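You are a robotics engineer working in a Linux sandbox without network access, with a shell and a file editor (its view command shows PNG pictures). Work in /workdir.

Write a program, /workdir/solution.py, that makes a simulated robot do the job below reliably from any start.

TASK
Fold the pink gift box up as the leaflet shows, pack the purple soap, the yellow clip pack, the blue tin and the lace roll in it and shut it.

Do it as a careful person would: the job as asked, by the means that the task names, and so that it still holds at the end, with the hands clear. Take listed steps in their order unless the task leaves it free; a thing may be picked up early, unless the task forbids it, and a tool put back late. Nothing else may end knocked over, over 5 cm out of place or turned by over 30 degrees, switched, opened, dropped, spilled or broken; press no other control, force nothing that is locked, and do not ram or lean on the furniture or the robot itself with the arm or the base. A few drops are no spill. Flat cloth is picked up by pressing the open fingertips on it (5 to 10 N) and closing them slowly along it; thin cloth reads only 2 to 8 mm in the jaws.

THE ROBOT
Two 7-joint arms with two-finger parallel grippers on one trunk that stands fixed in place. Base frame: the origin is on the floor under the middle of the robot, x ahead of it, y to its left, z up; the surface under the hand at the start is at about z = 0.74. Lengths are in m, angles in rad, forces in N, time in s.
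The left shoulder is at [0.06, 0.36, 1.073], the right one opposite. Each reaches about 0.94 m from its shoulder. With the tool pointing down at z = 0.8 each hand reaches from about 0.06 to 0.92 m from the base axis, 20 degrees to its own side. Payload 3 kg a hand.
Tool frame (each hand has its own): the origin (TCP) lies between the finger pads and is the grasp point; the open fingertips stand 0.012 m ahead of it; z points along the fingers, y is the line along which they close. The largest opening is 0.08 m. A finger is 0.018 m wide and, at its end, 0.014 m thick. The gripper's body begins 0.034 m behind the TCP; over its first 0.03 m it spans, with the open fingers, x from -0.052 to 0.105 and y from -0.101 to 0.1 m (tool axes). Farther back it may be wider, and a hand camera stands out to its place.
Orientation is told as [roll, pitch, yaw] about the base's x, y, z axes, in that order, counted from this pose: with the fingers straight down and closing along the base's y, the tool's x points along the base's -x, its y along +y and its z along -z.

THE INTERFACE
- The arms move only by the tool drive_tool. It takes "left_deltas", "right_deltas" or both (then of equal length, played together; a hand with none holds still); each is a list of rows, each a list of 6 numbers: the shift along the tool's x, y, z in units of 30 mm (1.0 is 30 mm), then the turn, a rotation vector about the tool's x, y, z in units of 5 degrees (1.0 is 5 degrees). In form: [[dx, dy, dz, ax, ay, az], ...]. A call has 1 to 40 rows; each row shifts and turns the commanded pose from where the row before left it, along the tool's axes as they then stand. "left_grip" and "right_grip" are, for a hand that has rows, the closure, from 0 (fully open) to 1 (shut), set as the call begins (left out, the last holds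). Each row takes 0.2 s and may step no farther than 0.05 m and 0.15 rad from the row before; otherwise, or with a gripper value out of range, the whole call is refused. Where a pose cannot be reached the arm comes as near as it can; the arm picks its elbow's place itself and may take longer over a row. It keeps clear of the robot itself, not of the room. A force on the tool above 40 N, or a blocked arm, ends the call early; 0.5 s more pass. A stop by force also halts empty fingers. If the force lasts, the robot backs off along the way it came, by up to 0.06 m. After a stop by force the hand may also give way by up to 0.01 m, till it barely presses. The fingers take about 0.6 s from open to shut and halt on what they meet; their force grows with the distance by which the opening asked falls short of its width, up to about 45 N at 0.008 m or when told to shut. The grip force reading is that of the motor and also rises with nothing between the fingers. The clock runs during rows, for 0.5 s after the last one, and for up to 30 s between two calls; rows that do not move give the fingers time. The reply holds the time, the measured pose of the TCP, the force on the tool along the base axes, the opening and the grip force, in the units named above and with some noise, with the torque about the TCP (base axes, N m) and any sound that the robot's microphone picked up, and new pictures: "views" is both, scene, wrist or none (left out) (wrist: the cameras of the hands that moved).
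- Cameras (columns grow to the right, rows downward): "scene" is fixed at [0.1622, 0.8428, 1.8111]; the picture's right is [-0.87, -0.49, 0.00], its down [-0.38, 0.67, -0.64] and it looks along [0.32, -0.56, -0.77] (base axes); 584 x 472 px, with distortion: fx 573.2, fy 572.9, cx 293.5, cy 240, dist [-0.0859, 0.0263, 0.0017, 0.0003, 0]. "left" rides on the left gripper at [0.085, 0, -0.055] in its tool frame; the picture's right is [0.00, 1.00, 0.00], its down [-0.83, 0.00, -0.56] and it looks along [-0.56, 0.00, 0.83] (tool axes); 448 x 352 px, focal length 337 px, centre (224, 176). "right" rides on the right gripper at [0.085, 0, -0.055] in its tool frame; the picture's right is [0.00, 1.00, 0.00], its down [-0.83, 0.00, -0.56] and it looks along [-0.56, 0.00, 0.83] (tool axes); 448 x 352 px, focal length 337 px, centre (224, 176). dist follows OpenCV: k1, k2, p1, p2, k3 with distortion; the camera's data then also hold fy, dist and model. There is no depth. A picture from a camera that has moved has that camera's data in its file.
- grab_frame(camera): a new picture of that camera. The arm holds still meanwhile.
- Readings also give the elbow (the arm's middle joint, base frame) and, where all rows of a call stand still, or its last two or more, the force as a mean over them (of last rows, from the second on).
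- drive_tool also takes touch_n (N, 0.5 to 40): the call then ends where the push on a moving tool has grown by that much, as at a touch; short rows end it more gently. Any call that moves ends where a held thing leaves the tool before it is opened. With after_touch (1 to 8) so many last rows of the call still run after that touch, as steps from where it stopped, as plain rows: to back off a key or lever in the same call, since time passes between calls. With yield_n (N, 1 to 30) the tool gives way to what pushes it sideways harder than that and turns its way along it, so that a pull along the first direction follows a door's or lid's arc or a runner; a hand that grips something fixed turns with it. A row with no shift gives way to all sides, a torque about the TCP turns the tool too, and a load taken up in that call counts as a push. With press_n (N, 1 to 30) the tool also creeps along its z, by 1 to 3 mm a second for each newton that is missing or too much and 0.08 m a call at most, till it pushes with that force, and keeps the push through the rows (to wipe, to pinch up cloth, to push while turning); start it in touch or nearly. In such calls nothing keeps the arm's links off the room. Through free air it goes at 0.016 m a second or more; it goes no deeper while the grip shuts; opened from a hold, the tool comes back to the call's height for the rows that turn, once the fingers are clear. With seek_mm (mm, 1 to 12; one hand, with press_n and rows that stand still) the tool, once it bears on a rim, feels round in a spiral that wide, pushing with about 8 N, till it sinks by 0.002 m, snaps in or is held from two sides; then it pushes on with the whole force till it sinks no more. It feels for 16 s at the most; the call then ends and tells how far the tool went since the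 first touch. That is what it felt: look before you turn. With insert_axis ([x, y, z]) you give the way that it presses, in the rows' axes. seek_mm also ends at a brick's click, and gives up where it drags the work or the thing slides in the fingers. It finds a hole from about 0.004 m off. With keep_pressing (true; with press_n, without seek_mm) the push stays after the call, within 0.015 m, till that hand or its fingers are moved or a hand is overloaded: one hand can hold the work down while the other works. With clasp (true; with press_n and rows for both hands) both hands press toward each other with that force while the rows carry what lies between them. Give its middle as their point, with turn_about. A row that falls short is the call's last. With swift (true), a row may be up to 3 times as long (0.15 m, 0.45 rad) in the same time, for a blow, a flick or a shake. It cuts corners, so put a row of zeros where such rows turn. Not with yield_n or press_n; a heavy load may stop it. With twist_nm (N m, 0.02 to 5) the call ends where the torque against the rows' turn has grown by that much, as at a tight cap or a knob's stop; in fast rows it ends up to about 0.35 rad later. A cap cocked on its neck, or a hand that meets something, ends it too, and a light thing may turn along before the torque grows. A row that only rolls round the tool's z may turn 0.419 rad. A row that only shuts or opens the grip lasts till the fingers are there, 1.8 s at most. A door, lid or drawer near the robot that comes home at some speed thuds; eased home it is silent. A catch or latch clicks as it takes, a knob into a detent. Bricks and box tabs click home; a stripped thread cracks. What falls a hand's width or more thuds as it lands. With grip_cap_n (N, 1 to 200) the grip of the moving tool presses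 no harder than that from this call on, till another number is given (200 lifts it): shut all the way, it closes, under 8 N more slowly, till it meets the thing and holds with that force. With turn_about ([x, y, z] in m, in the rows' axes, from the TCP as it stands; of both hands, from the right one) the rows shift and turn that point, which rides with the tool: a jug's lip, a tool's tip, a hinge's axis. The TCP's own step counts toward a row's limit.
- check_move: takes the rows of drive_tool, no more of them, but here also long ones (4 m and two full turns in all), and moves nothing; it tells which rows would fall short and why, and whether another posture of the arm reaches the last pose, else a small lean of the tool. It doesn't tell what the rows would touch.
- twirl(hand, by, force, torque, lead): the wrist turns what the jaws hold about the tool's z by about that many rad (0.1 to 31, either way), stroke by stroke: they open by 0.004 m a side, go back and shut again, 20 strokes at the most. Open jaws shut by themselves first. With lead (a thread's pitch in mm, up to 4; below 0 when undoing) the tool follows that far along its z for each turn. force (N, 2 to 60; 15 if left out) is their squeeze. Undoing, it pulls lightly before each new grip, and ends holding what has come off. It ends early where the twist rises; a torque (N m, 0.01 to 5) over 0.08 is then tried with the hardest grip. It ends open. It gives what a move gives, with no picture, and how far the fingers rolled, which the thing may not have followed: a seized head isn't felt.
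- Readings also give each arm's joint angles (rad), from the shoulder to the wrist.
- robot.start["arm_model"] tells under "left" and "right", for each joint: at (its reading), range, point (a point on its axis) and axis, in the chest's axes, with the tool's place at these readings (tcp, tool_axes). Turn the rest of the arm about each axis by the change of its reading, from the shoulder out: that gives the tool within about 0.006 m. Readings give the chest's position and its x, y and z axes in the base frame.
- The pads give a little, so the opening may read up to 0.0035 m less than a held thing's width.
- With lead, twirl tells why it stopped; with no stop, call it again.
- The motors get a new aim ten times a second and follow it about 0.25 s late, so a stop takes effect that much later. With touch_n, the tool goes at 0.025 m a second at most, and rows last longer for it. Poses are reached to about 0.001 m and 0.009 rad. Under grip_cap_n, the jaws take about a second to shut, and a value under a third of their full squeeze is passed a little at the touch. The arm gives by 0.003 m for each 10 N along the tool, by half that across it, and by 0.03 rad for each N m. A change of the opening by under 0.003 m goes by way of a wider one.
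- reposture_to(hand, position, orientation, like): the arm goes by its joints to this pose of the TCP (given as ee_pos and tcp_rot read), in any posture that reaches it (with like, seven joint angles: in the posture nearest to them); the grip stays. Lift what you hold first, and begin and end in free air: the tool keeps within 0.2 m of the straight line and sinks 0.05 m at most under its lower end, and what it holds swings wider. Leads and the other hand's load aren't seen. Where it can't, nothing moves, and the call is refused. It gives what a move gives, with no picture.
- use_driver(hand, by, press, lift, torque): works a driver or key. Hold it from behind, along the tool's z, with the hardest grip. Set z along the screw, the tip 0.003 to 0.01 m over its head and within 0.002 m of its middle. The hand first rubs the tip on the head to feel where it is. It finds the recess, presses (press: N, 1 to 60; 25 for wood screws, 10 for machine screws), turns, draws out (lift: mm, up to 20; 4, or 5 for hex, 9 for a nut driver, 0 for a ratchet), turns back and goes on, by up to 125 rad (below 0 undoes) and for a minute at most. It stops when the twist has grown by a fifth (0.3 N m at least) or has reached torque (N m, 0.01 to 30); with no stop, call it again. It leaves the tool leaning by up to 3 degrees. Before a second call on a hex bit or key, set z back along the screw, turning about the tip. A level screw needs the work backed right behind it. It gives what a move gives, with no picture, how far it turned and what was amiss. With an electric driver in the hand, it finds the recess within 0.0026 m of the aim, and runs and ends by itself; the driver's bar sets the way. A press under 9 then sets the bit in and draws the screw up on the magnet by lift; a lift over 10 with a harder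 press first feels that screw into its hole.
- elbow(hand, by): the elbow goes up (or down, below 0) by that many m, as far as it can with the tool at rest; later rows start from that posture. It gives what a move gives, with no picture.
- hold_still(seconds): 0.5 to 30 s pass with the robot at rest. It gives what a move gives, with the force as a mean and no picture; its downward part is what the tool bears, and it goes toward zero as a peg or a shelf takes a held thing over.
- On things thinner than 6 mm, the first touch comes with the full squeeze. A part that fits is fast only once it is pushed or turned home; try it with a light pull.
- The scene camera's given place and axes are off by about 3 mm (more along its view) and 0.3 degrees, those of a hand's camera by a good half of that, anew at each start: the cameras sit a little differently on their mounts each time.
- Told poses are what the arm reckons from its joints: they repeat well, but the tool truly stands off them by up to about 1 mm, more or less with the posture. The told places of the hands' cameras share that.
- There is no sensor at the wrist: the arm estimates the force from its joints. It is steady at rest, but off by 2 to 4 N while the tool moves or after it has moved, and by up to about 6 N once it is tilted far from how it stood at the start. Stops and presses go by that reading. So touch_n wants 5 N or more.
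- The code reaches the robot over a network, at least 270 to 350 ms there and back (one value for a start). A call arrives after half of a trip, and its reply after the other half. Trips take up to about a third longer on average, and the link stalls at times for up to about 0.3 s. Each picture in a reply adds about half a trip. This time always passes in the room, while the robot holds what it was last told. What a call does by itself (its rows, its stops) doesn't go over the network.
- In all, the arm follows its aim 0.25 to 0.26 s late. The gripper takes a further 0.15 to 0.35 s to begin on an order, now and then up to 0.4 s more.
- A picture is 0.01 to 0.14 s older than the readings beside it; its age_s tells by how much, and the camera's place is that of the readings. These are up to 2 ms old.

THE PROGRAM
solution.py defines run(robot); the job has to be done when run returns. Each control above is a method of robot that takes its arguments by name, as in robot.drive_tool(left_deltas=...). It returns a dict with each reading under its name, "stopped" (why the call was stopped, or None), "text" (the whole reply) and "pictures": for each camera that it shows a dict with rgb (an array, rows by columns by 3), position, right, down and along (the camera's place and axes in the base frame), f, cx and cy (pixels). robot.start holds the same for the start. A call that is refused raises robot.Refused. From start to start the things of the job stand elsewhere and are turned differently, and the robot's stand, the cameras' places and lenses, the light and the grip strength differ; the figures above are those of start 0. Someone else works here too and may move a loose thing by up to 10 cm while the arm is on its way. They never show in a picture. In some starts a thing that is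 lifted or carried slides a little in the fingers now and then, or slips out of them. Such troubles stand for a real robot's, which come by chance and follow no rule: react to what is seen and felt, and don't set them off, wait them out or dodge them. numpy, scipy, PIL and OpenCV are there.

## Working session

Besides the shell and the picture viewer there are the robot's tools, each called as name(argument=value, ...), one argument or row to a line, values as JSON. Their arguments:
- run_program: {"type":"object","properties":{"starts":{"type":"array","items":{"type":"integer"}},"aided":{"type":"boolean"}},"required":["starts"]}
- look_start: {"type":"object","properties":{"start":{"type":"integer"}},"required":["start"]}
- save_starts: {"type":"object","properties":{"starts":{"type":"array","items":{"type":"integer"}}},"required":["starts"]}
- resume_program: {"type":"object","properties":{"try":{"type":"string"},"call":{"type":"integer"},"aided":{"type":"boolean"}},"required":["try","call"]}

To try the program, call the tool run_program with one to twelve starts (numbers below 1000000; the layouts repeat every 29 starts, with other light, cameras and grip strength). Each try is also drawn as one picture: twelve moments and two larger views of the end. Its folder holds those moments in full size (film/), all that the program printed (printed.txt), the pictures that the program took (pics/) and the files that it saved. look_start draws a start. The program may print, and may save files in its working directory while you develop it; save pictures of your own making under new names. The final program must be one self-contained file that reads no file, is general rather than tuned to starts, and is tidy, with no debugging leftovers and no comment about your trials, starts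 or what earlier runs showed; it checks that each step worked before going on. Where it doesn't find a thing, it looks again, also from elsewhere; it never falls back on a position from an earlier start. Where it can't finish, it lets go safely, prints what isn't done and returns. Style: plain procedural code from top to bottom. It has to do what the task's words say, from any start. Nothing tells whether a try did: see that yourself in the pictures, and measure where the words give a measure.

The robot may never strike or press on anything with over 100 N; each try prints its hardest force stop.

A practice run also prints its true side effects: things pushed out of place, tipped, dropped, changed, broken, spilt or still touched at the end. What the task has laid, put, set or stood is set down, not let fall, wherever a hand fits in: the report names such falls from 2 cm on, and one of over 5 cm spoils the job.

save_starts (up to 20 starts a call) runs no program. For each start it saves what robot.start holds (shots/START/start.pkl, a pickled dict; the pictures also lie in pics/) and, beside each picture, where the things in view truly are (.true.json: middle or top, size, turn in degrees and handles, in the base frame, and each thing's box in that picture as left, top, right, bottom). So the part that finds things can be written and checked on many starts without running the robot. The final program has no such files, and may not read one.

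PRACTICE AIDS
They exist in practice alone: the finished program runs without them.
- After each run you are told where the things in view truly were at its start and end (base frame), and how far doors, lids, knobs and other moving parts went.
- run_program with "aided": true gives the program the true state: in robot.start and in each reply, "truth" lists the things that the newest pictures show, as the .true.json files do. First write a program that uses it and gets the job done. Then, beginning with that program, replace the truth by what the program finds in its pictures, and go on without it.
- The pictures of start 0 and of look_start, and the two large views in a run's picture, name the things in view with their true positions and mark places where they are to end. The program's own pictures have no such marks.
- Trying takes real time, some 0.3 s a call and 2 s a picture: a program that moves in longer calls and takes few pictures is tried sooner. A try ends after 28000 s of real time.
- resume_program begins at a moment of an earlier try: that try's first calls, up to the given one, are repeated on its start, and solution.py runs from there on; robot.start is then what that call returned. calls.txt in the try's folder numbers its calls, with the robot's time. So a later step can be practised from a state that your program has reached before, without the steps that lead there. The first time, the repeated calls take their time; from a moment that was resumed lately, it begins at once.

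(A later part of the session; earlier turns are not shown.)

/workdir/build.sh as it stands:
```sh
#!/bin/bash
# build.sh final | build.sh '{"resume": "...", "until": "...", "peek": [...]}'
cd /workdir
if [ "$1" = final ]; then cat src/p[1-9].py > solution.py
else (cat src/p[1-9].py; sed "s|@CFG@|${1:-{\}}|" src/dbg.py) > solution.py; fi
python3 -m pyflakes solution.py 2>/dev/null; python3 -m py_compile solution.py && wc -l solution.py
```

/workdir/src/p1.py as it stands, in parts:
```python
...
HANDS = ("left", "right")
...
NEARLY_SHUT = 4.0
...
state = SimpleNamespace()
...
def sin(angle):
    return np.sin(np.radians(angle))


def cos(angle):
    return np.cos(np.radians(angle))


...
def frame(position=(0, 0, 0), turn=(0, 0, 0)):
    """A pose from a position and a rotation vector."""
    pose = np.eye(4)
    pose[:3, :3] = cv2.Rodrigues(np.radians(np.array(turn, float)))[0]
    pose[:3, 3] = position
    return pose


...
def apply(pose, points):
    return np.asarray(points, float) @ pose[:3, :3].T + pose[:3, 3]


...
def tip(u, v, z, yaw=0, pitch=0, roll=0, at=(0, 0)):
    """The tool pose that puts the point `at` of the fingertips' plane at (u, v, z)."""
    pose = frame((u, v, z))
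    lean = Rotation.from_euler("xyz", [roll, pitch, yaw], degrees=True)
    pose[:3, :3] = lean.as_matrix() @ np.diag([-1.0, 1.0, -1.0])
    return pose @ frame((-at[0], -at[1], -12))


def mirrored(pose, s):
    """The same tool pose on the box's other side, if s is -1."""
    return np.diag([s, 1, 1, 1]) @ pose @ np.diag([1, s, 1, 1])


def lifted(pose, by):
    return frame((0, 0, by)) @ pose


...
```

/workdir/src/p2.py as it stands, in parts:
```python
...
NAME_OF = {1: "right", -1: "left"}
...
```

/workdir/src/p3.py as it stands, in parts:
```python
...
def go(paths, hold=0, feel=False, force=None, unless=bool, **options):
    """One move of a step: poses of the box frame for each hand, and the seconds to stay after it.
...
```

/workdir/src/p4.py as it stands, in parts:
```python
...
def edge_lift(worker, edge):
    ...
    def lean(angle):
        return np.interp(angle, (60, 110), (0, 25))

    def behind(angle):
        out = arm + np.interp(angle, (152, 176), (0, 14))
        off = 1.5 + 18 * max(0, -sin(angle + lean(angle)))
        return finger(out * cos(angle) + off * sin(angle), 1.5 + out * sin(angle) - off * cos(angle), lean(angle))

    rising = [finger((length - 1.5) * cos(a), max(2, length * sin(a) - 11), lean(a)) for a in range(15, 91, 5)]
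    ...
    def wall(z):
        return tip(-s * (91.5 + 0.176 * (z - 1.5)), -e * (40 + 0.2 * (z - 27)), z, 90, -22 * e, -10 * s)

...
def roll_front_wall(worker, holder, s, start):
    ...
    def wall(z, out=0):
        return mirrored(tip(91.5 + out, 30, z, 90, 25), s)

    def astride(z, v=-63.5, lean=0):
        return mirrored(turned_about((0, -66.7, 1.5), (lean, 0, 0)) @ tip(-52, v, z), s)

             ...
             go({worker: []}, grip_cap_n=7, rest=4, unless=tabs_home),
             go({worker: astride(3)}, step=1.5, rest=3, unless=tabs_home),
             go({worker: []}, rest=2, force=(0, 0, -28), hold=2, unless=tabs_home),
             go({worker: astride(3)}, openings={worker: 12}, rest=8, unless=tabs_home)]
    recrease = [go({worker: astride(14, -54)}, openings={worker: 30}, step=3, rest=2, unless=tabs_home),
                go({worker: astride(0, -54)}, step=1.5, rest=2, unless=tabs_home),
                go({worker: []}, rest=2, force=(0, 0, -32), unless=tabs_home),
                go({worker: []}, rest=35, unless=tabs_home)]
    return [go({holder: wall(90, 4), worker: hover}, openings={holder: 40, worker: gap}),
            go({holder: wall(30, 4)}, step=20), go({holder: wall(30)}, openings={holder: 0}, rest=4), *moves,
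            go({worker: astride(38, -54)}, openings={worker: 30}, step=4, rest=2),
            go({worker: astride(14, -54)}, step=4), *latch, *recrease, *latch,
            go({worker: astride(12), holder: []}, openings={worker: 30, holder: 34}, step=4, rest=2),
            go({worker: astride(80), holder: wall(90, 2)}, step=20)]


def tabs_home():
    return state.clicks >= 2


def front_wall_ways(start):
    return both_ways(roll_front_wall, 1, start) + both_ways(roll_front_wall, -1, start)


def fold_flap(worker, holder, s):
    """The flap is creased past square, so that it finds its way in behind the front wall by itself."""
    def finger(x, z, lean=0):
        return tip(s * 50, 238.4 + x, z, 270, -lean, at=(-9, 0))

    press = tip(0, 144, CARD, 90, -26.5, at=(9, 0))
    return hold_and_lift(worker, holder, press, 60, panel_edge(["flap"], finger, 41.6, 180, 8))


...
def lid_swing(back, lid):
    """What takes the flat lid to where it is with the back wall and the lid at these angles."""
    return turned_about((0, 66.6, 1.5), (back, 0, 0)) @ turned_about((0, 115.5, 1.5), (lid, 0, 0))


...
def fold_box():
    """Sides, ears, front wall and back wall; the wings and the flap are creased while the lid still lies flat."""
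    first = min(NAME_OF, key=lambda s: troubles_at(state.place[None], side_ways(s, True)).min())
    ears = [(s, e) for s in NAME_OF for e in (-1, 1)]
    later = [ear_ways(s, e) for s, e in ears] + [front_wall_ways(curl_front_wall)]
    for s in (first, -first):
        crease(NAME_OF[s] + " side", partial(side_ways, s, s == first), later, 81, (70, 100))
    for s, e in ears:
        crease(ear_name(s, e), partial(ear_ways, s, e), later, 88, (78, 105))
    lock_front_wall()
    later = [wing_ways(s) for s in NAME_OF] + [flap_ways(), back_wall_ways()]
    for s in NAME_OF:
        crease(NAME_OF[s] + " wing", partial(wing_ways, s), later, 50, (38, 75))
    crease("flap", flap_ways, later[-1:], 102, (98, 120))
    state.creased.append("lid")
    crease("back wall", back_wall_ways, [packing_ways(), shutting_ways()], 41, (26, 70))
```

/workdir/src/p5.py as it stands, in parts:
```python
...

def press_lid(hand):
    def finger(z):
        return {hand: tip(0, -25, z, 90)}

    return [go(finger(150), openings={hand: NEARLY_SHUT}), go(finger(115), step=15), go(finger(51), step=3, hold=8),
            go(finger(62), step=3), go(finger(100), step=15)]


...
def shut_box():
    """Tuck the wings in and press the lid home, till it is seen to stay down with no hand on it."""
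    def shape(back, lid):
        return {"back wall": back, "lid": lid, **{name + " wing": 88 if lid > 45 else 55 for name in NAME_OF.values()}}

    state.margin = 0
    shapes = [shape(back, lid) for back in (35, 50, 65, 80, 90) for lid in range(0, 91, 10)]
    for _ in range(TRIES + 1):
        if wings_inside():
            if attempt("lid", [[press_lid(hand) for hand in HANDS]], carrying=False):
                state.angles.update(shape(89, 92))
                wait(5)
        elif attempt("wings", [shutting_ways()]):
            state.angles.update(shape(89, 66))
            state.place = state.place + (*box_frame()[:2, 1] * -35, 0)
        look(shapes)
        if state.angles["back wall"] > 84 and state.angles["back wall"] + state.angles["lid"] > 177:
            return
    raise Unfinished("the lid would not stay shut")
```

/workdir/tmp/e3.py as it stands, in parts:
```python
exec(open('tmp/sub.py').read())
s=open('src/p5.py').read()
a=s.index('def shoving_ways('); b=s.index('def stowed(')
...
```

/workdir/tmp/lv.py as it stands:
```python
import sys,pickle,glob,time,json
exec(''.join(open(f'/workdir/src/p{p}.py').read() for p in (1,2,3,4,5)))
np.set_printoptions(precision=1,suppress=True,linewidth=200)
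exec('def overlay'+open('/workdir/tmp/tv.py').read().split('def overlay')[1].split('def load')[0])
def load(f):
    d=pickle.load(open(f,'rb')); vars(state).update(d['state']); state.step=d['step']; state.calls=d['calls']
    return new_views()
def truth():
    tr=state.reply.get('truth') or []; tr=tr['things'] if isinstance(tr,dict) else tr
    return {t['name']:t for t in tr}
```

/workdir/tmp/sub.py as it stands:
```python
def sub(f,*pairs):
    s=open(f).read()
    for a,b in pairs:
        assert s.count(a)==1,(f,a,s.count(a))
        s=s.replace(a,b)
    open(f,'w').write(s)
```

View /workdir/tmp/m1.png

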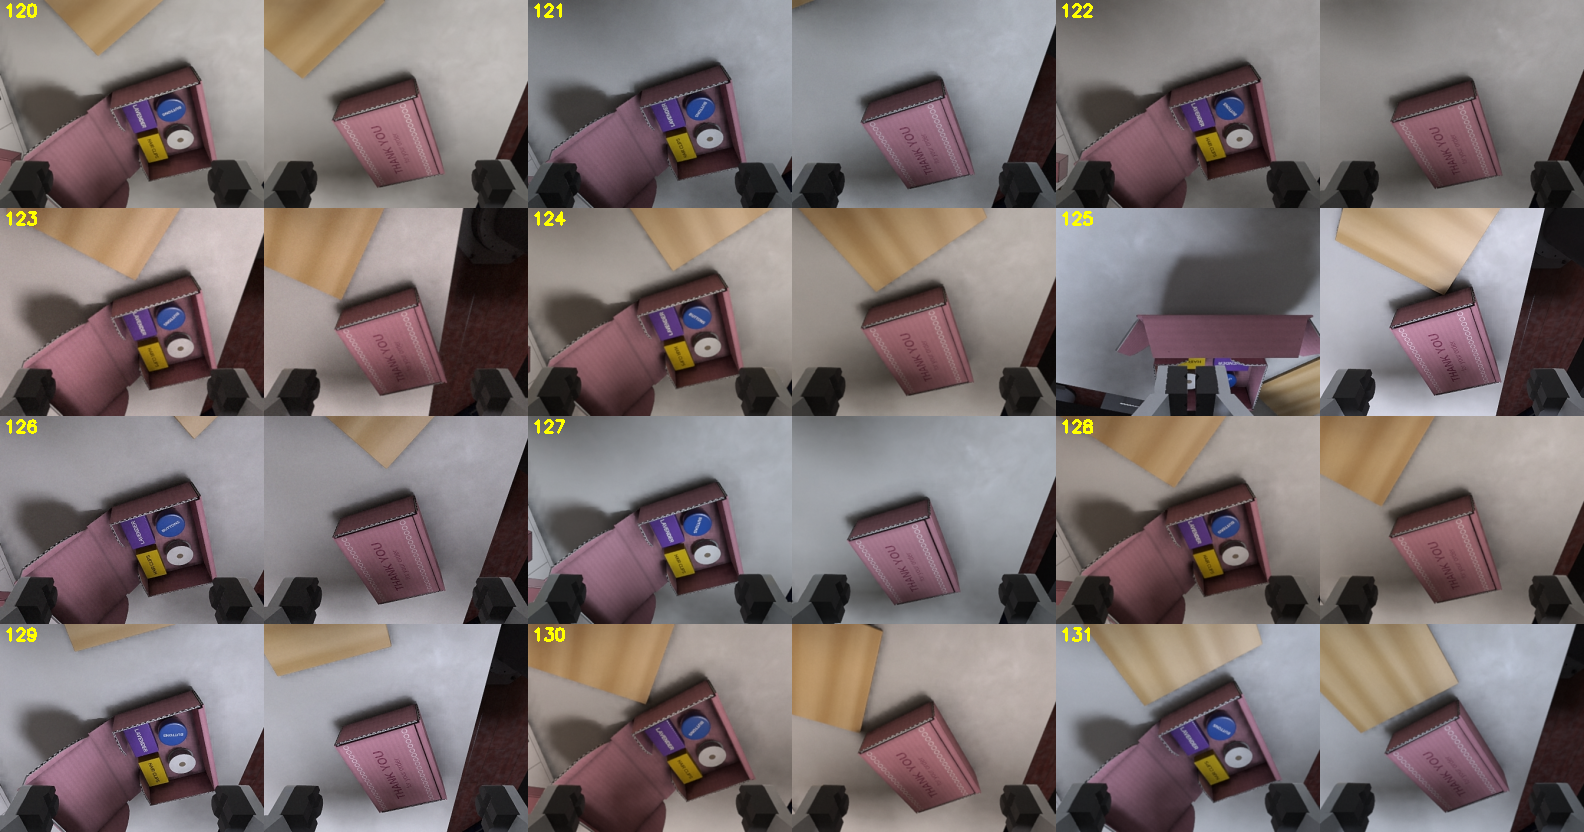

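```bash
cd /workdir && cp solution.py old/solution_092.py && cp -r src old/src_092 && cat src/dbg.py && cat tmp/sub.py tmp/fl.py tmp/wt.py && tail -45 runs/091_start*3/log.txt | cut -c1-260 | tail -45
```

```text
# ======== development only
import pickle, os, time as _time, json as _json
np.set_printoptions(precision=1, suppress=True, linewidth=220)
CFG = _json.loads('''@CFG@''')
_D = SimpleNamespace(calls=0, T={}, new=[], done=[], log=None, n=0, t0=_time.time())
_TN = {'left wing': 'left lid wing', 'right wing': 'right lid wing', 'flap': 'lid flap'}
def _ab(n): return ''.join(w[0] for w in n.split()).upper() if n != 'flap' else 'LF'
def _note(r):
    tr = r.get('truth')
    if tr:
        tr = tr['things'] if isinstance(tr, dict) else tr
        _D.new = [t['name'] for t in tr]; _D.T.update({t['name']: t for t in tr})
def _true():
    b = _D.T.get('pink gift box') if 'pink gift box' in _D.new else None
    an = {n: _D.T['pink gift box ' + _TN.get(n, n)]['now'] for n in PANELS if 'pink gift box ' + _TN.get(n, n) in _D.new}
    return (np.array([b['centre'][0] * 1000, b['centre'][1] * 1000, b['yaw']]) if b else None), an
class _Robot:
    def __init__(s, r): s.r = r; s.Refused = r.Refused; s.start = r.start
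    def __getattr__(s, name):
        def call(*a, **k):
            t0 = _time.time()
            try: r = getattr(s.r, name)(*a, **k)
            except s.Refused as e: _say('REFUSED', name, e); raise
            _D.calls += 1; _note(r)
            if name == 'check_move': print(_D.calls, 'CHECK', f'{_time.time()-t0:.1f}s', len(k['left_deltas']), r['text'][:CFG.get('chk', 160)].replace('\n', ' / '), file=_D.log, flush=True)
            if name == 'reposture_to' and wound_up(k['hand']): _say(_D.calls, 'UNWIND', k['hand'], np.degrees(state.reply[k['hand'] + '_joint angles']).round(), np.degrees(r[k['hand'] + '_joint angles']).round(), r['stopped'], f"t={r['time']:.0f}")
            if name in ('drive_tool', 'hold_still'):
                B = np.linalg.inv(box_frame()); keep = state.reply; state.reply = r
                t = f"{_D.calls} t={r['time']:.0f}"
                for h in HANDS:
                    if h + '_deltas' in k or name == 'hold_still':
                        t += f" {h[0]}{fingertip(B @ tool_pose(h))} F{np.round(B[:3, :3] @ np.array(r[h + '_wrist_force'])).astype(int)} o{opening(h):.0f}" + ''.join(f" q{j+1}={np.degrees(r[h + '_joint angles'][j]):.0f}" for j in (2, 4) if abs(r[h + '_joint angles'][j]) > 1.9) + (f"/{r[h + '_grasp_force']:.0f}" if r[h + '_grasp_force'] > 3 else '')
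                state.reply = keep
                if r['stopped']: t += ' STOP ' + str(r['stopped'])[:200]
                t += ''.join(' ' + l[:200] for l in r['text'].split('\n') if 'heard' in l or 'short' in l)
                if name == 'drive_tool' and CFG.get('peek') and _D.step in CFG['peek'] and k.get('views') != 'wrist':
                    cam = CFG.get('cam', 'scene'); cam = [h for h in HANDS if h + '_deltas' in k][-1] if cam == 'own' else cam
                    _note(s.r.grab_frame(camera=cam)); _D.calls += 1; p, an = _true()
                    t += ' | ' + ' '.join(f'{_ab(n)}={a:.0f}' for n, a in an.items() if n in CFG.get('show', PANELS) and abs(a) > 0.6)
                    if p is not None: t += f" box{apply(B, (*p[:2], 740))[:2]} {wrap(p[2] - state.place[2]):.0f}"
                print(t, file=_D.log, flush=True)
            return r
        return call
def _say(*a):
    print(*a, file=_D.log, flush=True)
_new_views = new_views
def new_views():
    _D.n += 1
    keep = {k: v for k, v in vars(state).items() if k not in ('robot', 'room', 'tried')}
    if CFG.get('save', 1): pickle.dump(dict(state=keep, step=_D.step, calls=_D.calls), open(f'v{_D.n:03d}.pkl', 'wb'))
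    _D.views = _new_views()
    return _D.views
def _report(tag):
    p, an = _true()
    t = f"{tag} v{_D.n} c{_D.calls} t={state.reply['time']:.0f} at[{state.place[0]:.0f},{state.place[1]:.0f},{state.place[2]:.0f}] mm={mismatch(_D.views):.3f}"
    if p is not None: t += f" err[{state.place[0]-p[0]:.1f},{state.place[1]-p[1]:.1f},{wrap(state.place[2]-p[2]):.1f}]"
    for n in PANELS:
        if n == _D.step or (n in an and abs(an[n] - state.angles[n]) > 4) or (_D.step == 'front wall' and n in ('wall top', 'inner wall')) or (_D.step == 'shut' and n in ('lid', 'back wall', 'flap', 'left wing', 'right wing')):
            t += f" {_ab(n)}={state.angles[n]:.0f}/{an[n]:.0f}" if n in an else f" {_ab(n)}={state.angles[n]:.0f}"
    _say(t)
_look = look
def look(*a, **k):
    try: _look(*a, **k)
    finally:
        _report('  look'); pickle.dump(dict(state={k: v for k, v in vars(state).items() if k not in ('robot', 'tried')}, done=_D.done, calls=_D.calls, n=_D.n), open(f'ck_{_D.calls}.pkl', 'wb'))
_find = find
def find(name):
    l = _find(name); t = _D.T.get(name); sp, ins = in_box(l.place)
    _say(f"  find v{_D.n} c{_D.calls} L{l.level:.0f} " + (f"in{sp} y{wrap(2*(l.place[2]-state.place[2]-90))/2*(not GOODS[name].round):.0f}" if ins else f"{l.place}") + (f" err{l.place[:2] - np.array(t['centre'][:2]) * 1000}" if t else ''))
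    if ins: _report('   box')
    return l
_carry_to = carry_to
def carry_to(t):
    _say('  carry', np.array(t)); _carry_to(t)
def _step(fn, name):
    def wrapped(*a, **k):
        n = name(*a)
        if n in _D.done: return
        _D.step = n
        pickle.dump(dict(state={k: v for k, v in vars(state).items() if k not in ('robot', 'tried')}, done=_D.done, calls=_D.calls, n=_D.n), open(f'ck_{_D.calls}.pkl', 'wb'))
        if CFG.get('until') == n: raise SystemExit
        _say(f'{n} (call {_D.calls}, real {_time.time()-_D.t0:.0f})')
        out = fn(*a, **k); _D.done.append(n)
        if n == 'survey': _report(f'  edge {state.edge}')
        return out
    return wrapped
survey = _step(survey, lambda: 'survey')
crease = _step(crease, lambda p, *a: p)
lock_front_wall = _step(lock_front_wall, lambda *a: 'front wall')
_pack = pack
def pack(name):
    if name in CFG.get('mess', {}):
        onto, part, z = CFG['mess'][name]
        l = find(name); hand, grip = best_grip(name, l); pick_up(name, l, hand, grip)
        d = (state.lying[onto].place[:2] - l.place[:2]) * part; up = lifted(state.aim[hand], z)
        drive({hand: [up, frame((*d, 0)) @ up]}, step=10, rest=1); release(hand, name, grip); _say('  messed', name)
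    _pack(name)
pack = _step(pack, lambda n, *a: n)
_pack_goods = pack_goods
def pack_goods():
    if 'lace roll' not in _D.done: _pack_goods()
if 'shut_box' in globals(): shut_box = _step(shut_box, lambda *a: 'shut')
TRIES = CFG.get('tries', TRIES)
_begin = begin
def begin(robot):
    _D.log = open('log.txt', 'w'); _D.step = ''
    _begin(_Robot(robot)); _note(robot.start)
    if CFG.get('resume'):
        c = pickle.load(open(CFG['resume'], 'rb'))
        vars(state).update(c['state']); _D.done = c['done'] + CFG.get('done', []); _D.calls = c['calls']; _D.n = c['n']
_print = print
def print(*a, **k):
    if 'file' not in k and _D.log: _print('!!', *a, file=_D.log, flush=True)
    _print(*a, **k)
def sub(f,*pairs):
    s=open(f).read()
    for a,b in pairs:
        assert s.count(a)==1,(f,a,s.count(a))
        s=s.replace(a,b)
    open(f,'w').write(s)
import sys,pickle,glob
exec(open('tmp/lv.py').read())
for d in sorted(sum([glob.glob('runs/'+a) for a in sys.argv[1:]],[])):
    out=[]; last=None
    for f in sorted(glob.glob(d+'/v*.pkl')):
        s=pickle.load(open(f,'rb'))
        if s['step'] not in ('flap','back wall','shut'): continue
        state.reply=s['state']['reply']; T=truth()
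        g=lambda n: T.get('pink gift box '+n,{}).get('now')
        t=f"{s['step'][0]}:{g('lid flap')}" + (f"/{g('back wall')}/{g('lid')}" if s['step']=='shut' else '')
        if g('lid flap') and t!=last: out.append(t)
        last=t
    print(d[5:],' '.join(out))
exec(open('tmp/lv.py').read())
d=sys.argv[1]
for f in sorted(glob.glob(f'runs/{d}/v*.pkl'))[int(sys.argv[2]):int(sys.argv[3])]:
    s=pickle.load(open(f,'rb')); state.reply=s['state']['reply']; T=truth()
    print(f[-8:],s['calls'],s['step'],[T.get('pink gift box '+n,{}).get('now') for n in ('front wall','wall top','inner wall')],[np.round(np.array(T['pink gift box '+n]['centre'])[2]*1000,1) for n in ('wall top','inner wall') if 'pink gift box '+n in T])tail: option used in invalid context -- 4
```

```bash
cd /workdir && ls -d runs/091* | head -3; d=$(ls -d runs/091* | head -1); tail -n 36 $d/log.txt | cut -c1-220; python3 tmp/fl.py '091*'; grep -n "front wall (call" -A48 $d/log.txt | tail -n 22 | cut -c1-200
```

```text
runs/091_start113
runs/091_start51
runs/091_start52
372 t=1067 l[-91.   -0.5  80.1] F[ 2 -1  1] o30
373 t=1072 l[-158.3  124.2  219.8] F[ 2 -1  0] o80 r[160.6   7.7 220.1] F[-1  1  1] o80
  look v64 c373 t=1072 at[489,118,-70] mm=0.000 err[-1.0,-1.8,-0.2] BW=37 L=2/2 LF=103/103 RW=51/50 LW=51/51
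374 CHECK 1.1s 23 every row is in reach
377 t=1082 l[-34.5 231.5 200.5] F[1 0 1] o3 r[ -0.  -57.   95.8] F[1 0 0] o50 q5=-113
378 t=1084 r[ -0.5 -57.   64.3] F[0 1 0] o50 q5=-120
379 t=1086 r[ -0.9 -56.5  57.6] F[ 2 -1 10] o50 q5=-121
380 t=1088 l[-34.4 230.7  82.9] F[1 0 1] o3
381 t=1095 l[-34.2  -4.2 119.8] F[0 0 4] o3
382 t=1104 l[-34.4  -4.1 119.3] F[1 0 3] o3 r[ -1.2 -56.5  57.6] F[ 3  0 11] o50 q5=-121
383 t=1106 r[ -0.6 -57.   65.4] F[ 1  1 -1] o50 q5=-120
384 t=1107 r[  59.3 -119.9  109.6] F[1 1 0] o50
385 t=1109 r[199.4 -80.4 149.8] F[-1  0 -1] o34
386 t=1113 r[102.  -12.7 103.6] F[0 3 3] o34
387 t=1115 l[-35.1  19.7 144.3] F[-2 -5  0] o3
388 t=1121 l[-220.1    0.9  181.5] F[1 0 0] o34
389 t=1124 l[-102.   -12.6  105.3] F[1 0 2] o34
390 t=1129 l[-85.  -54.1  74.9] F[2 0 1] o34 r[ 83.9 -54.7  72.8] F[0 2 3] o34
391 t=1134 l[-85.  -54.4  75.2] F[2 0 1] o34 r[ 84.  -54.8  72.8] F[0 2 3] o34
392 t=1137 l[-90.5 -50.7  86.1] F[2 0 0] o34 r[ 90.5 -50.7  84.7] F[1 3 0] o34
393 t=1138 l[-116.6  -38.2  122. ] F[2 0 0] o34 r[117.1 -38.  120.6] F[1 3 0] o34
394 t=1145 l[-159.8   58.4  221.4] F[ 1 -1 -1] o80 r[159.5 -57.7 219.5] F[-1  0  0] o80
396 UNWIND right [-50.  58.  96. 131. -61.  74. -11.] [ 29.  -1.   7. 136.   0.  45. -53.] None t=1150
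397 t=1152 l[-159.7   58.4  220.6] F[ 1 -1  0] o80 r[160.  -57.2 219.9] F[0 1 0] o80
  look v66 c397 t=1152 at[452,99,-71] mm=0.000 err[0.1,-0.6,0.1] BW=90 L=64/64 LF=104/103 RW=88/87 LW=88/87
398 CHECK 1.2s 8 every row is in reach
401 t=1161 l[  0.1 -24.9 150.5] F[1 0 2] o4 r[ 339.  -120.6  259.6] F[0 1 2] o80
402 t=1162 l[  0.3 -25.6 115.7] F[1 0 1] o4
403 t=1168 l[ -0.2 -25.6  51.9] F[0 0 3] o4
404 t=1176 l[ -0.2 -25.6  51.8] F[1 0 2] o4 r[ 338.8 -120.7  259.6] F[0 2 0] o80
405 t=1178 l[ -0.1 -24.7  62.9] F[1 0 1] o4
406 t=1180 l[ -0.4 -25.  101. ] F[0 0 0] o4
407 t=1185 l[ -0.3 -25.  101. ] F[0 0 0] o4 r[ 338.8 -120.7  259.6] F[-1  0  2] o80
408 t=1190 l[-160.9   56.5  221. ] F[2 0 1] o80 r[160.5 -55.5 219.6] F[-2  1  0] o80
  look v68 c408 t=1190 at[453,100,-71] mm=0.000 err[-0.1,-1.0,-0.4] BW=89 L=92/90 LF=104 RW=88/88 LW=88/88
!! The box is folded, packed and shut.
091_start113 f:0.2 f:102.9 b:102.9 b:102.8 s:102.8/None/2.5 s:102.8/None/None s:102.7/None/64.4 s:102.7/89.4/64.4
091_start51 f:0.2 f:103.0 b:103.0 b:102.9 b:102.9 s:102.9/None/0.4 s:102.8/None/59.1 s:102.8/85.7/59.1 s:100.4/None/92.0
091_start52 f:0.2 f:102.9 b:102.9 b:102.8 s:102.8/None/1.4 s:102.7/None/65.2 s:102.7/89.3/65.2
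091_start53 f:0.2 f:103.0 b:102.9 b:102.8 s:102.8/None/5.9 s:102.8/None/62.4 s:102.8/88.7/62.4 s:101.5/None/91.2
091_start54 f:0.2 f:103.0 b:102.9 b:102.8 s:102.8/None/0.4 s:102.7/None/63.0 s:102.7/88.9/63.0
091_start56 f:0.2 f:102.9 b:102.9 b:102.8 s:102.8/None/8.4 s:102.7/None/67.6 s:102.7/90.5/67.6 s:102.5/None/90.2
091_start57 f:0.2 f:102.9 b:102.9 b:102.8 s:102.8/None/1.8 s:102.8/None/None s:102.7/None/67.0 s:102.7/90.2/67.0 s:102.5/None/89.9
091_start59 f:0.2 f:102.9 b:102.9 b:102.8 s:102.8/None/6.5 s:102.8/None/None s:102.7/None/61.5 s:102.7/88.7/61.5
091_start61 f:0.2 f:103.0 b:103.0 b:102.9 s:102.9/None/0.4 s:102.8/None/62.6 s:102.8/88.7/62.6 s:101.6/None/90.3
091_start62 f:0.2 b:102.9 b:102.8 s:102.8/None/1.3 s:102.8/None/None s:102.7/None/62.2 s:102.7/88.1/62.2 s:99.8/None/92.1
091_start63 f:0.2 f:102.9 b:102.8 s:102.7/None/0.4 s:102.7/None/63.0 s:102.7/88.0/63.0
091_start82 f:0.2 f:103.0 b:102.9 b:102.8 s:102.8/None/4.0 s:102.8/None/None s:102.7/None/66.6 s:102.7/89.9/66.6 s:102.6/None/90.4
154-154 t=443 r[ 51.7 -87.4  88.9] F[-1 -1  4] o53
155-155 t=449 l[-91.6  30.4  30. ] F[0 1 1] o3/33 r[ 51.7 -87.7  88.8] F[-1 -1  4] o54
156-156 t=453 r[  51.5 -186.2   55.9] F[-2 -1  0] o54
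157-157 t=457 r[  52.  -103.4   75. ] F[-2 -1  4] o53
158-158 t=460 r[ 51.9 -85.2  58.8] F[0 0 6] o54
159-159 t=463 r[ 51.7 -81.6  50.1] F[ 2 -2 11] o53
160-160 t=466 l[-91.8  30.3  30.3] F[-1  1  1] o3/33 r[ 51.7 -81.5  50.1] F[ 1 -1 10] o53
161-161 t=469 r[ 51.9 -57.2  40.3] F[1 0 6] o54
162-162 t=471 r[ 51.6 -52.7  40.6] F[-2 -1  6] o31/5
163-163 t=473 r[ 51.9 -52.6  16.3] F[-1  2  5] o30
164-164 t=475 r[ 52.1 -57.8  15.5] F[-1  2  4] o22/20
165-165 t=477 r[ 51.3 -60.5  16.7] F[-1  4  5] o17/26
166-166 t=481 r[ 51.8 -62.9  16.1] F[-1 -2  6] o9/24
167-167 t=483 r[ 51.8 -62.9  15.7] F[-1 -2  5] o9/7
168-168 t=486 r[ 51.7 -62.3   6.5] F[-1  0  8] o9/7 heard: click, click
169-169 t=488 l[-91.9  30.3  30.1] F[1 0 1] o34 r[ 52.5 -63.5  11.5] F[0 0 0] o30
170-170 t=489 l[-93.5  30.2  89.7] F[1 0 0] o34 r[ 52.5 -62.5  80. ] F[0 0 0] o30
171-171 t=496 l[-130.3  216.4  220.4] F[ 0 -1  0] o80 r[130.6  -1.7 219.7] F[-1  0  0] o80
172-  look v25 c171 t=496 at[488,158,-50] mm=0.000 err[0.2,-0.7,0.2] FW=89/90 WT=49/82 IW=100/97
173-right wing (call 171, real 473)
174-172 CHECK 1.8s 13 every row is in reach
175-  carry [308. 160. -90.]
```

```bash
cd /workdir && python3 - <<'E'
import sys; sys.path.insert(0,'tmp')
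from sub import sub
sub('src/p5.py',
('''def press_lid(hand):
    def finger(z):
        return {hand: tip(0, -25, z, 90)}

    return [go(finger(150), openings={hand: NEARLY_SHUT}), go(finger(115), step=15), go(finger(51), step=3, hold=8),
            go(finger(62), step=3), go(finger(100), step=15)]
''','''def press_lid(hand, s):
    """One finger presses the lid home; on the way the other dips to bend the flap in past the front wall."""
    gap, seen = 40, min(state.angles["back wall"], 90)
    first = min(seen + state.angles["lid"] - 90, 67)

    def jaws(lid, tilt, off=0):
        back = np.interp(lid, (76, 90), (seen, 90))
        spot = apply(lid_swing(back, lid + 90 - back), (0, 202, 0))
        return mirrored(tip(*spot, 0, 0, tilt, at=(0, gap / 2)) @ frame((0, -off / 4, -off)), s)

    dipping = np.linspace((first + 1, first - 69), (68, 20), 7)
    home = [(72, 24), (76, 19), (80, 12.5), (85, 4.5), (90, -4)]
    return [go({hand: jaws(first, first - 70, 60)}, openings={hand: gap}),
            go({hand: jaws(first, first - 70, 20)}, step=12),
            go({hand: [jaws(*stage) for stage in dipping]}, step=2, rest=1),
            go({hand: [jaws(*stage) for stage in home[:2]]}, step=2, touch_n=15),
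            go({hand: [jaws(*stage) for stage in home[2:]]}, step=3, hold=8),
            go({hand: lifted(jaws(*home[-1]), 11)}, step=3), go({hand: lifted(jaws(*home[-1]), 50)}, step=15)]
'''),
('[[press_lid(hand) for hand in HANDS]]','[[press_lid(hand, s) for hand in HANDS for s in NAME_OF]]'))
sub('src/p4.py',
('''    """The flap is creased past square, so that it finds its way in behind the front wall by itself."""
''',''),
('41.6, 180, 8))','41.6, 157, 8))'),
('later[-1:], 102, (98, 120))','later[-1:], 92, (86, 120))'),
('''        out = arm + np.interp(angle, (152, 176), (0, 14))
        off = 1.5 + 18 * max(0, -sin(angle + lean(angle)))
        return finger(out * cos(angle) + off * sin(angle), 1.5 + out * sin(angle) - off * cos(angle), lean(angle))
''','''        off = 1.5 + 18 * max(0, -sin(angle + lean(angle)))
        return finger(arm * cos(angle) + off * sin(angle), 1.5 + arm * sin(angle) - off * cos(angle), lean(angle))
'''),
('''    return [go({holder: wall(90, 4), worker: hover}''','''    square = [go({worker: astride(66, -51)}, openings={worker: NEARLY_SHUT}, rest=3, unless=tabs_loose),
              go({worker: astride(47, -51)}, step=2, rest=2, force=(0, 0, -18), hold=2, unless=tabs_loose)]
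    return [go({holder: wall(90, 4), worker: hover}'''),
('''            go({worker: astride(80), holder: wall(90, 2)}, step=20)]
''','''            go({worker: astride(66), holder: wall(90, 2)}, step=20), *square, go({worker: astride(80, -51)}, step=20)]
'''),
('''def front_wall_ways''','''def tabs_loose():
    return not tabs_home()


def front_wall_ways'''))
E
./build.sh '{"peek":["shut"],"show":["lid","back wall","flap","wall top"]}'
```

```text
1928 solution.py
```

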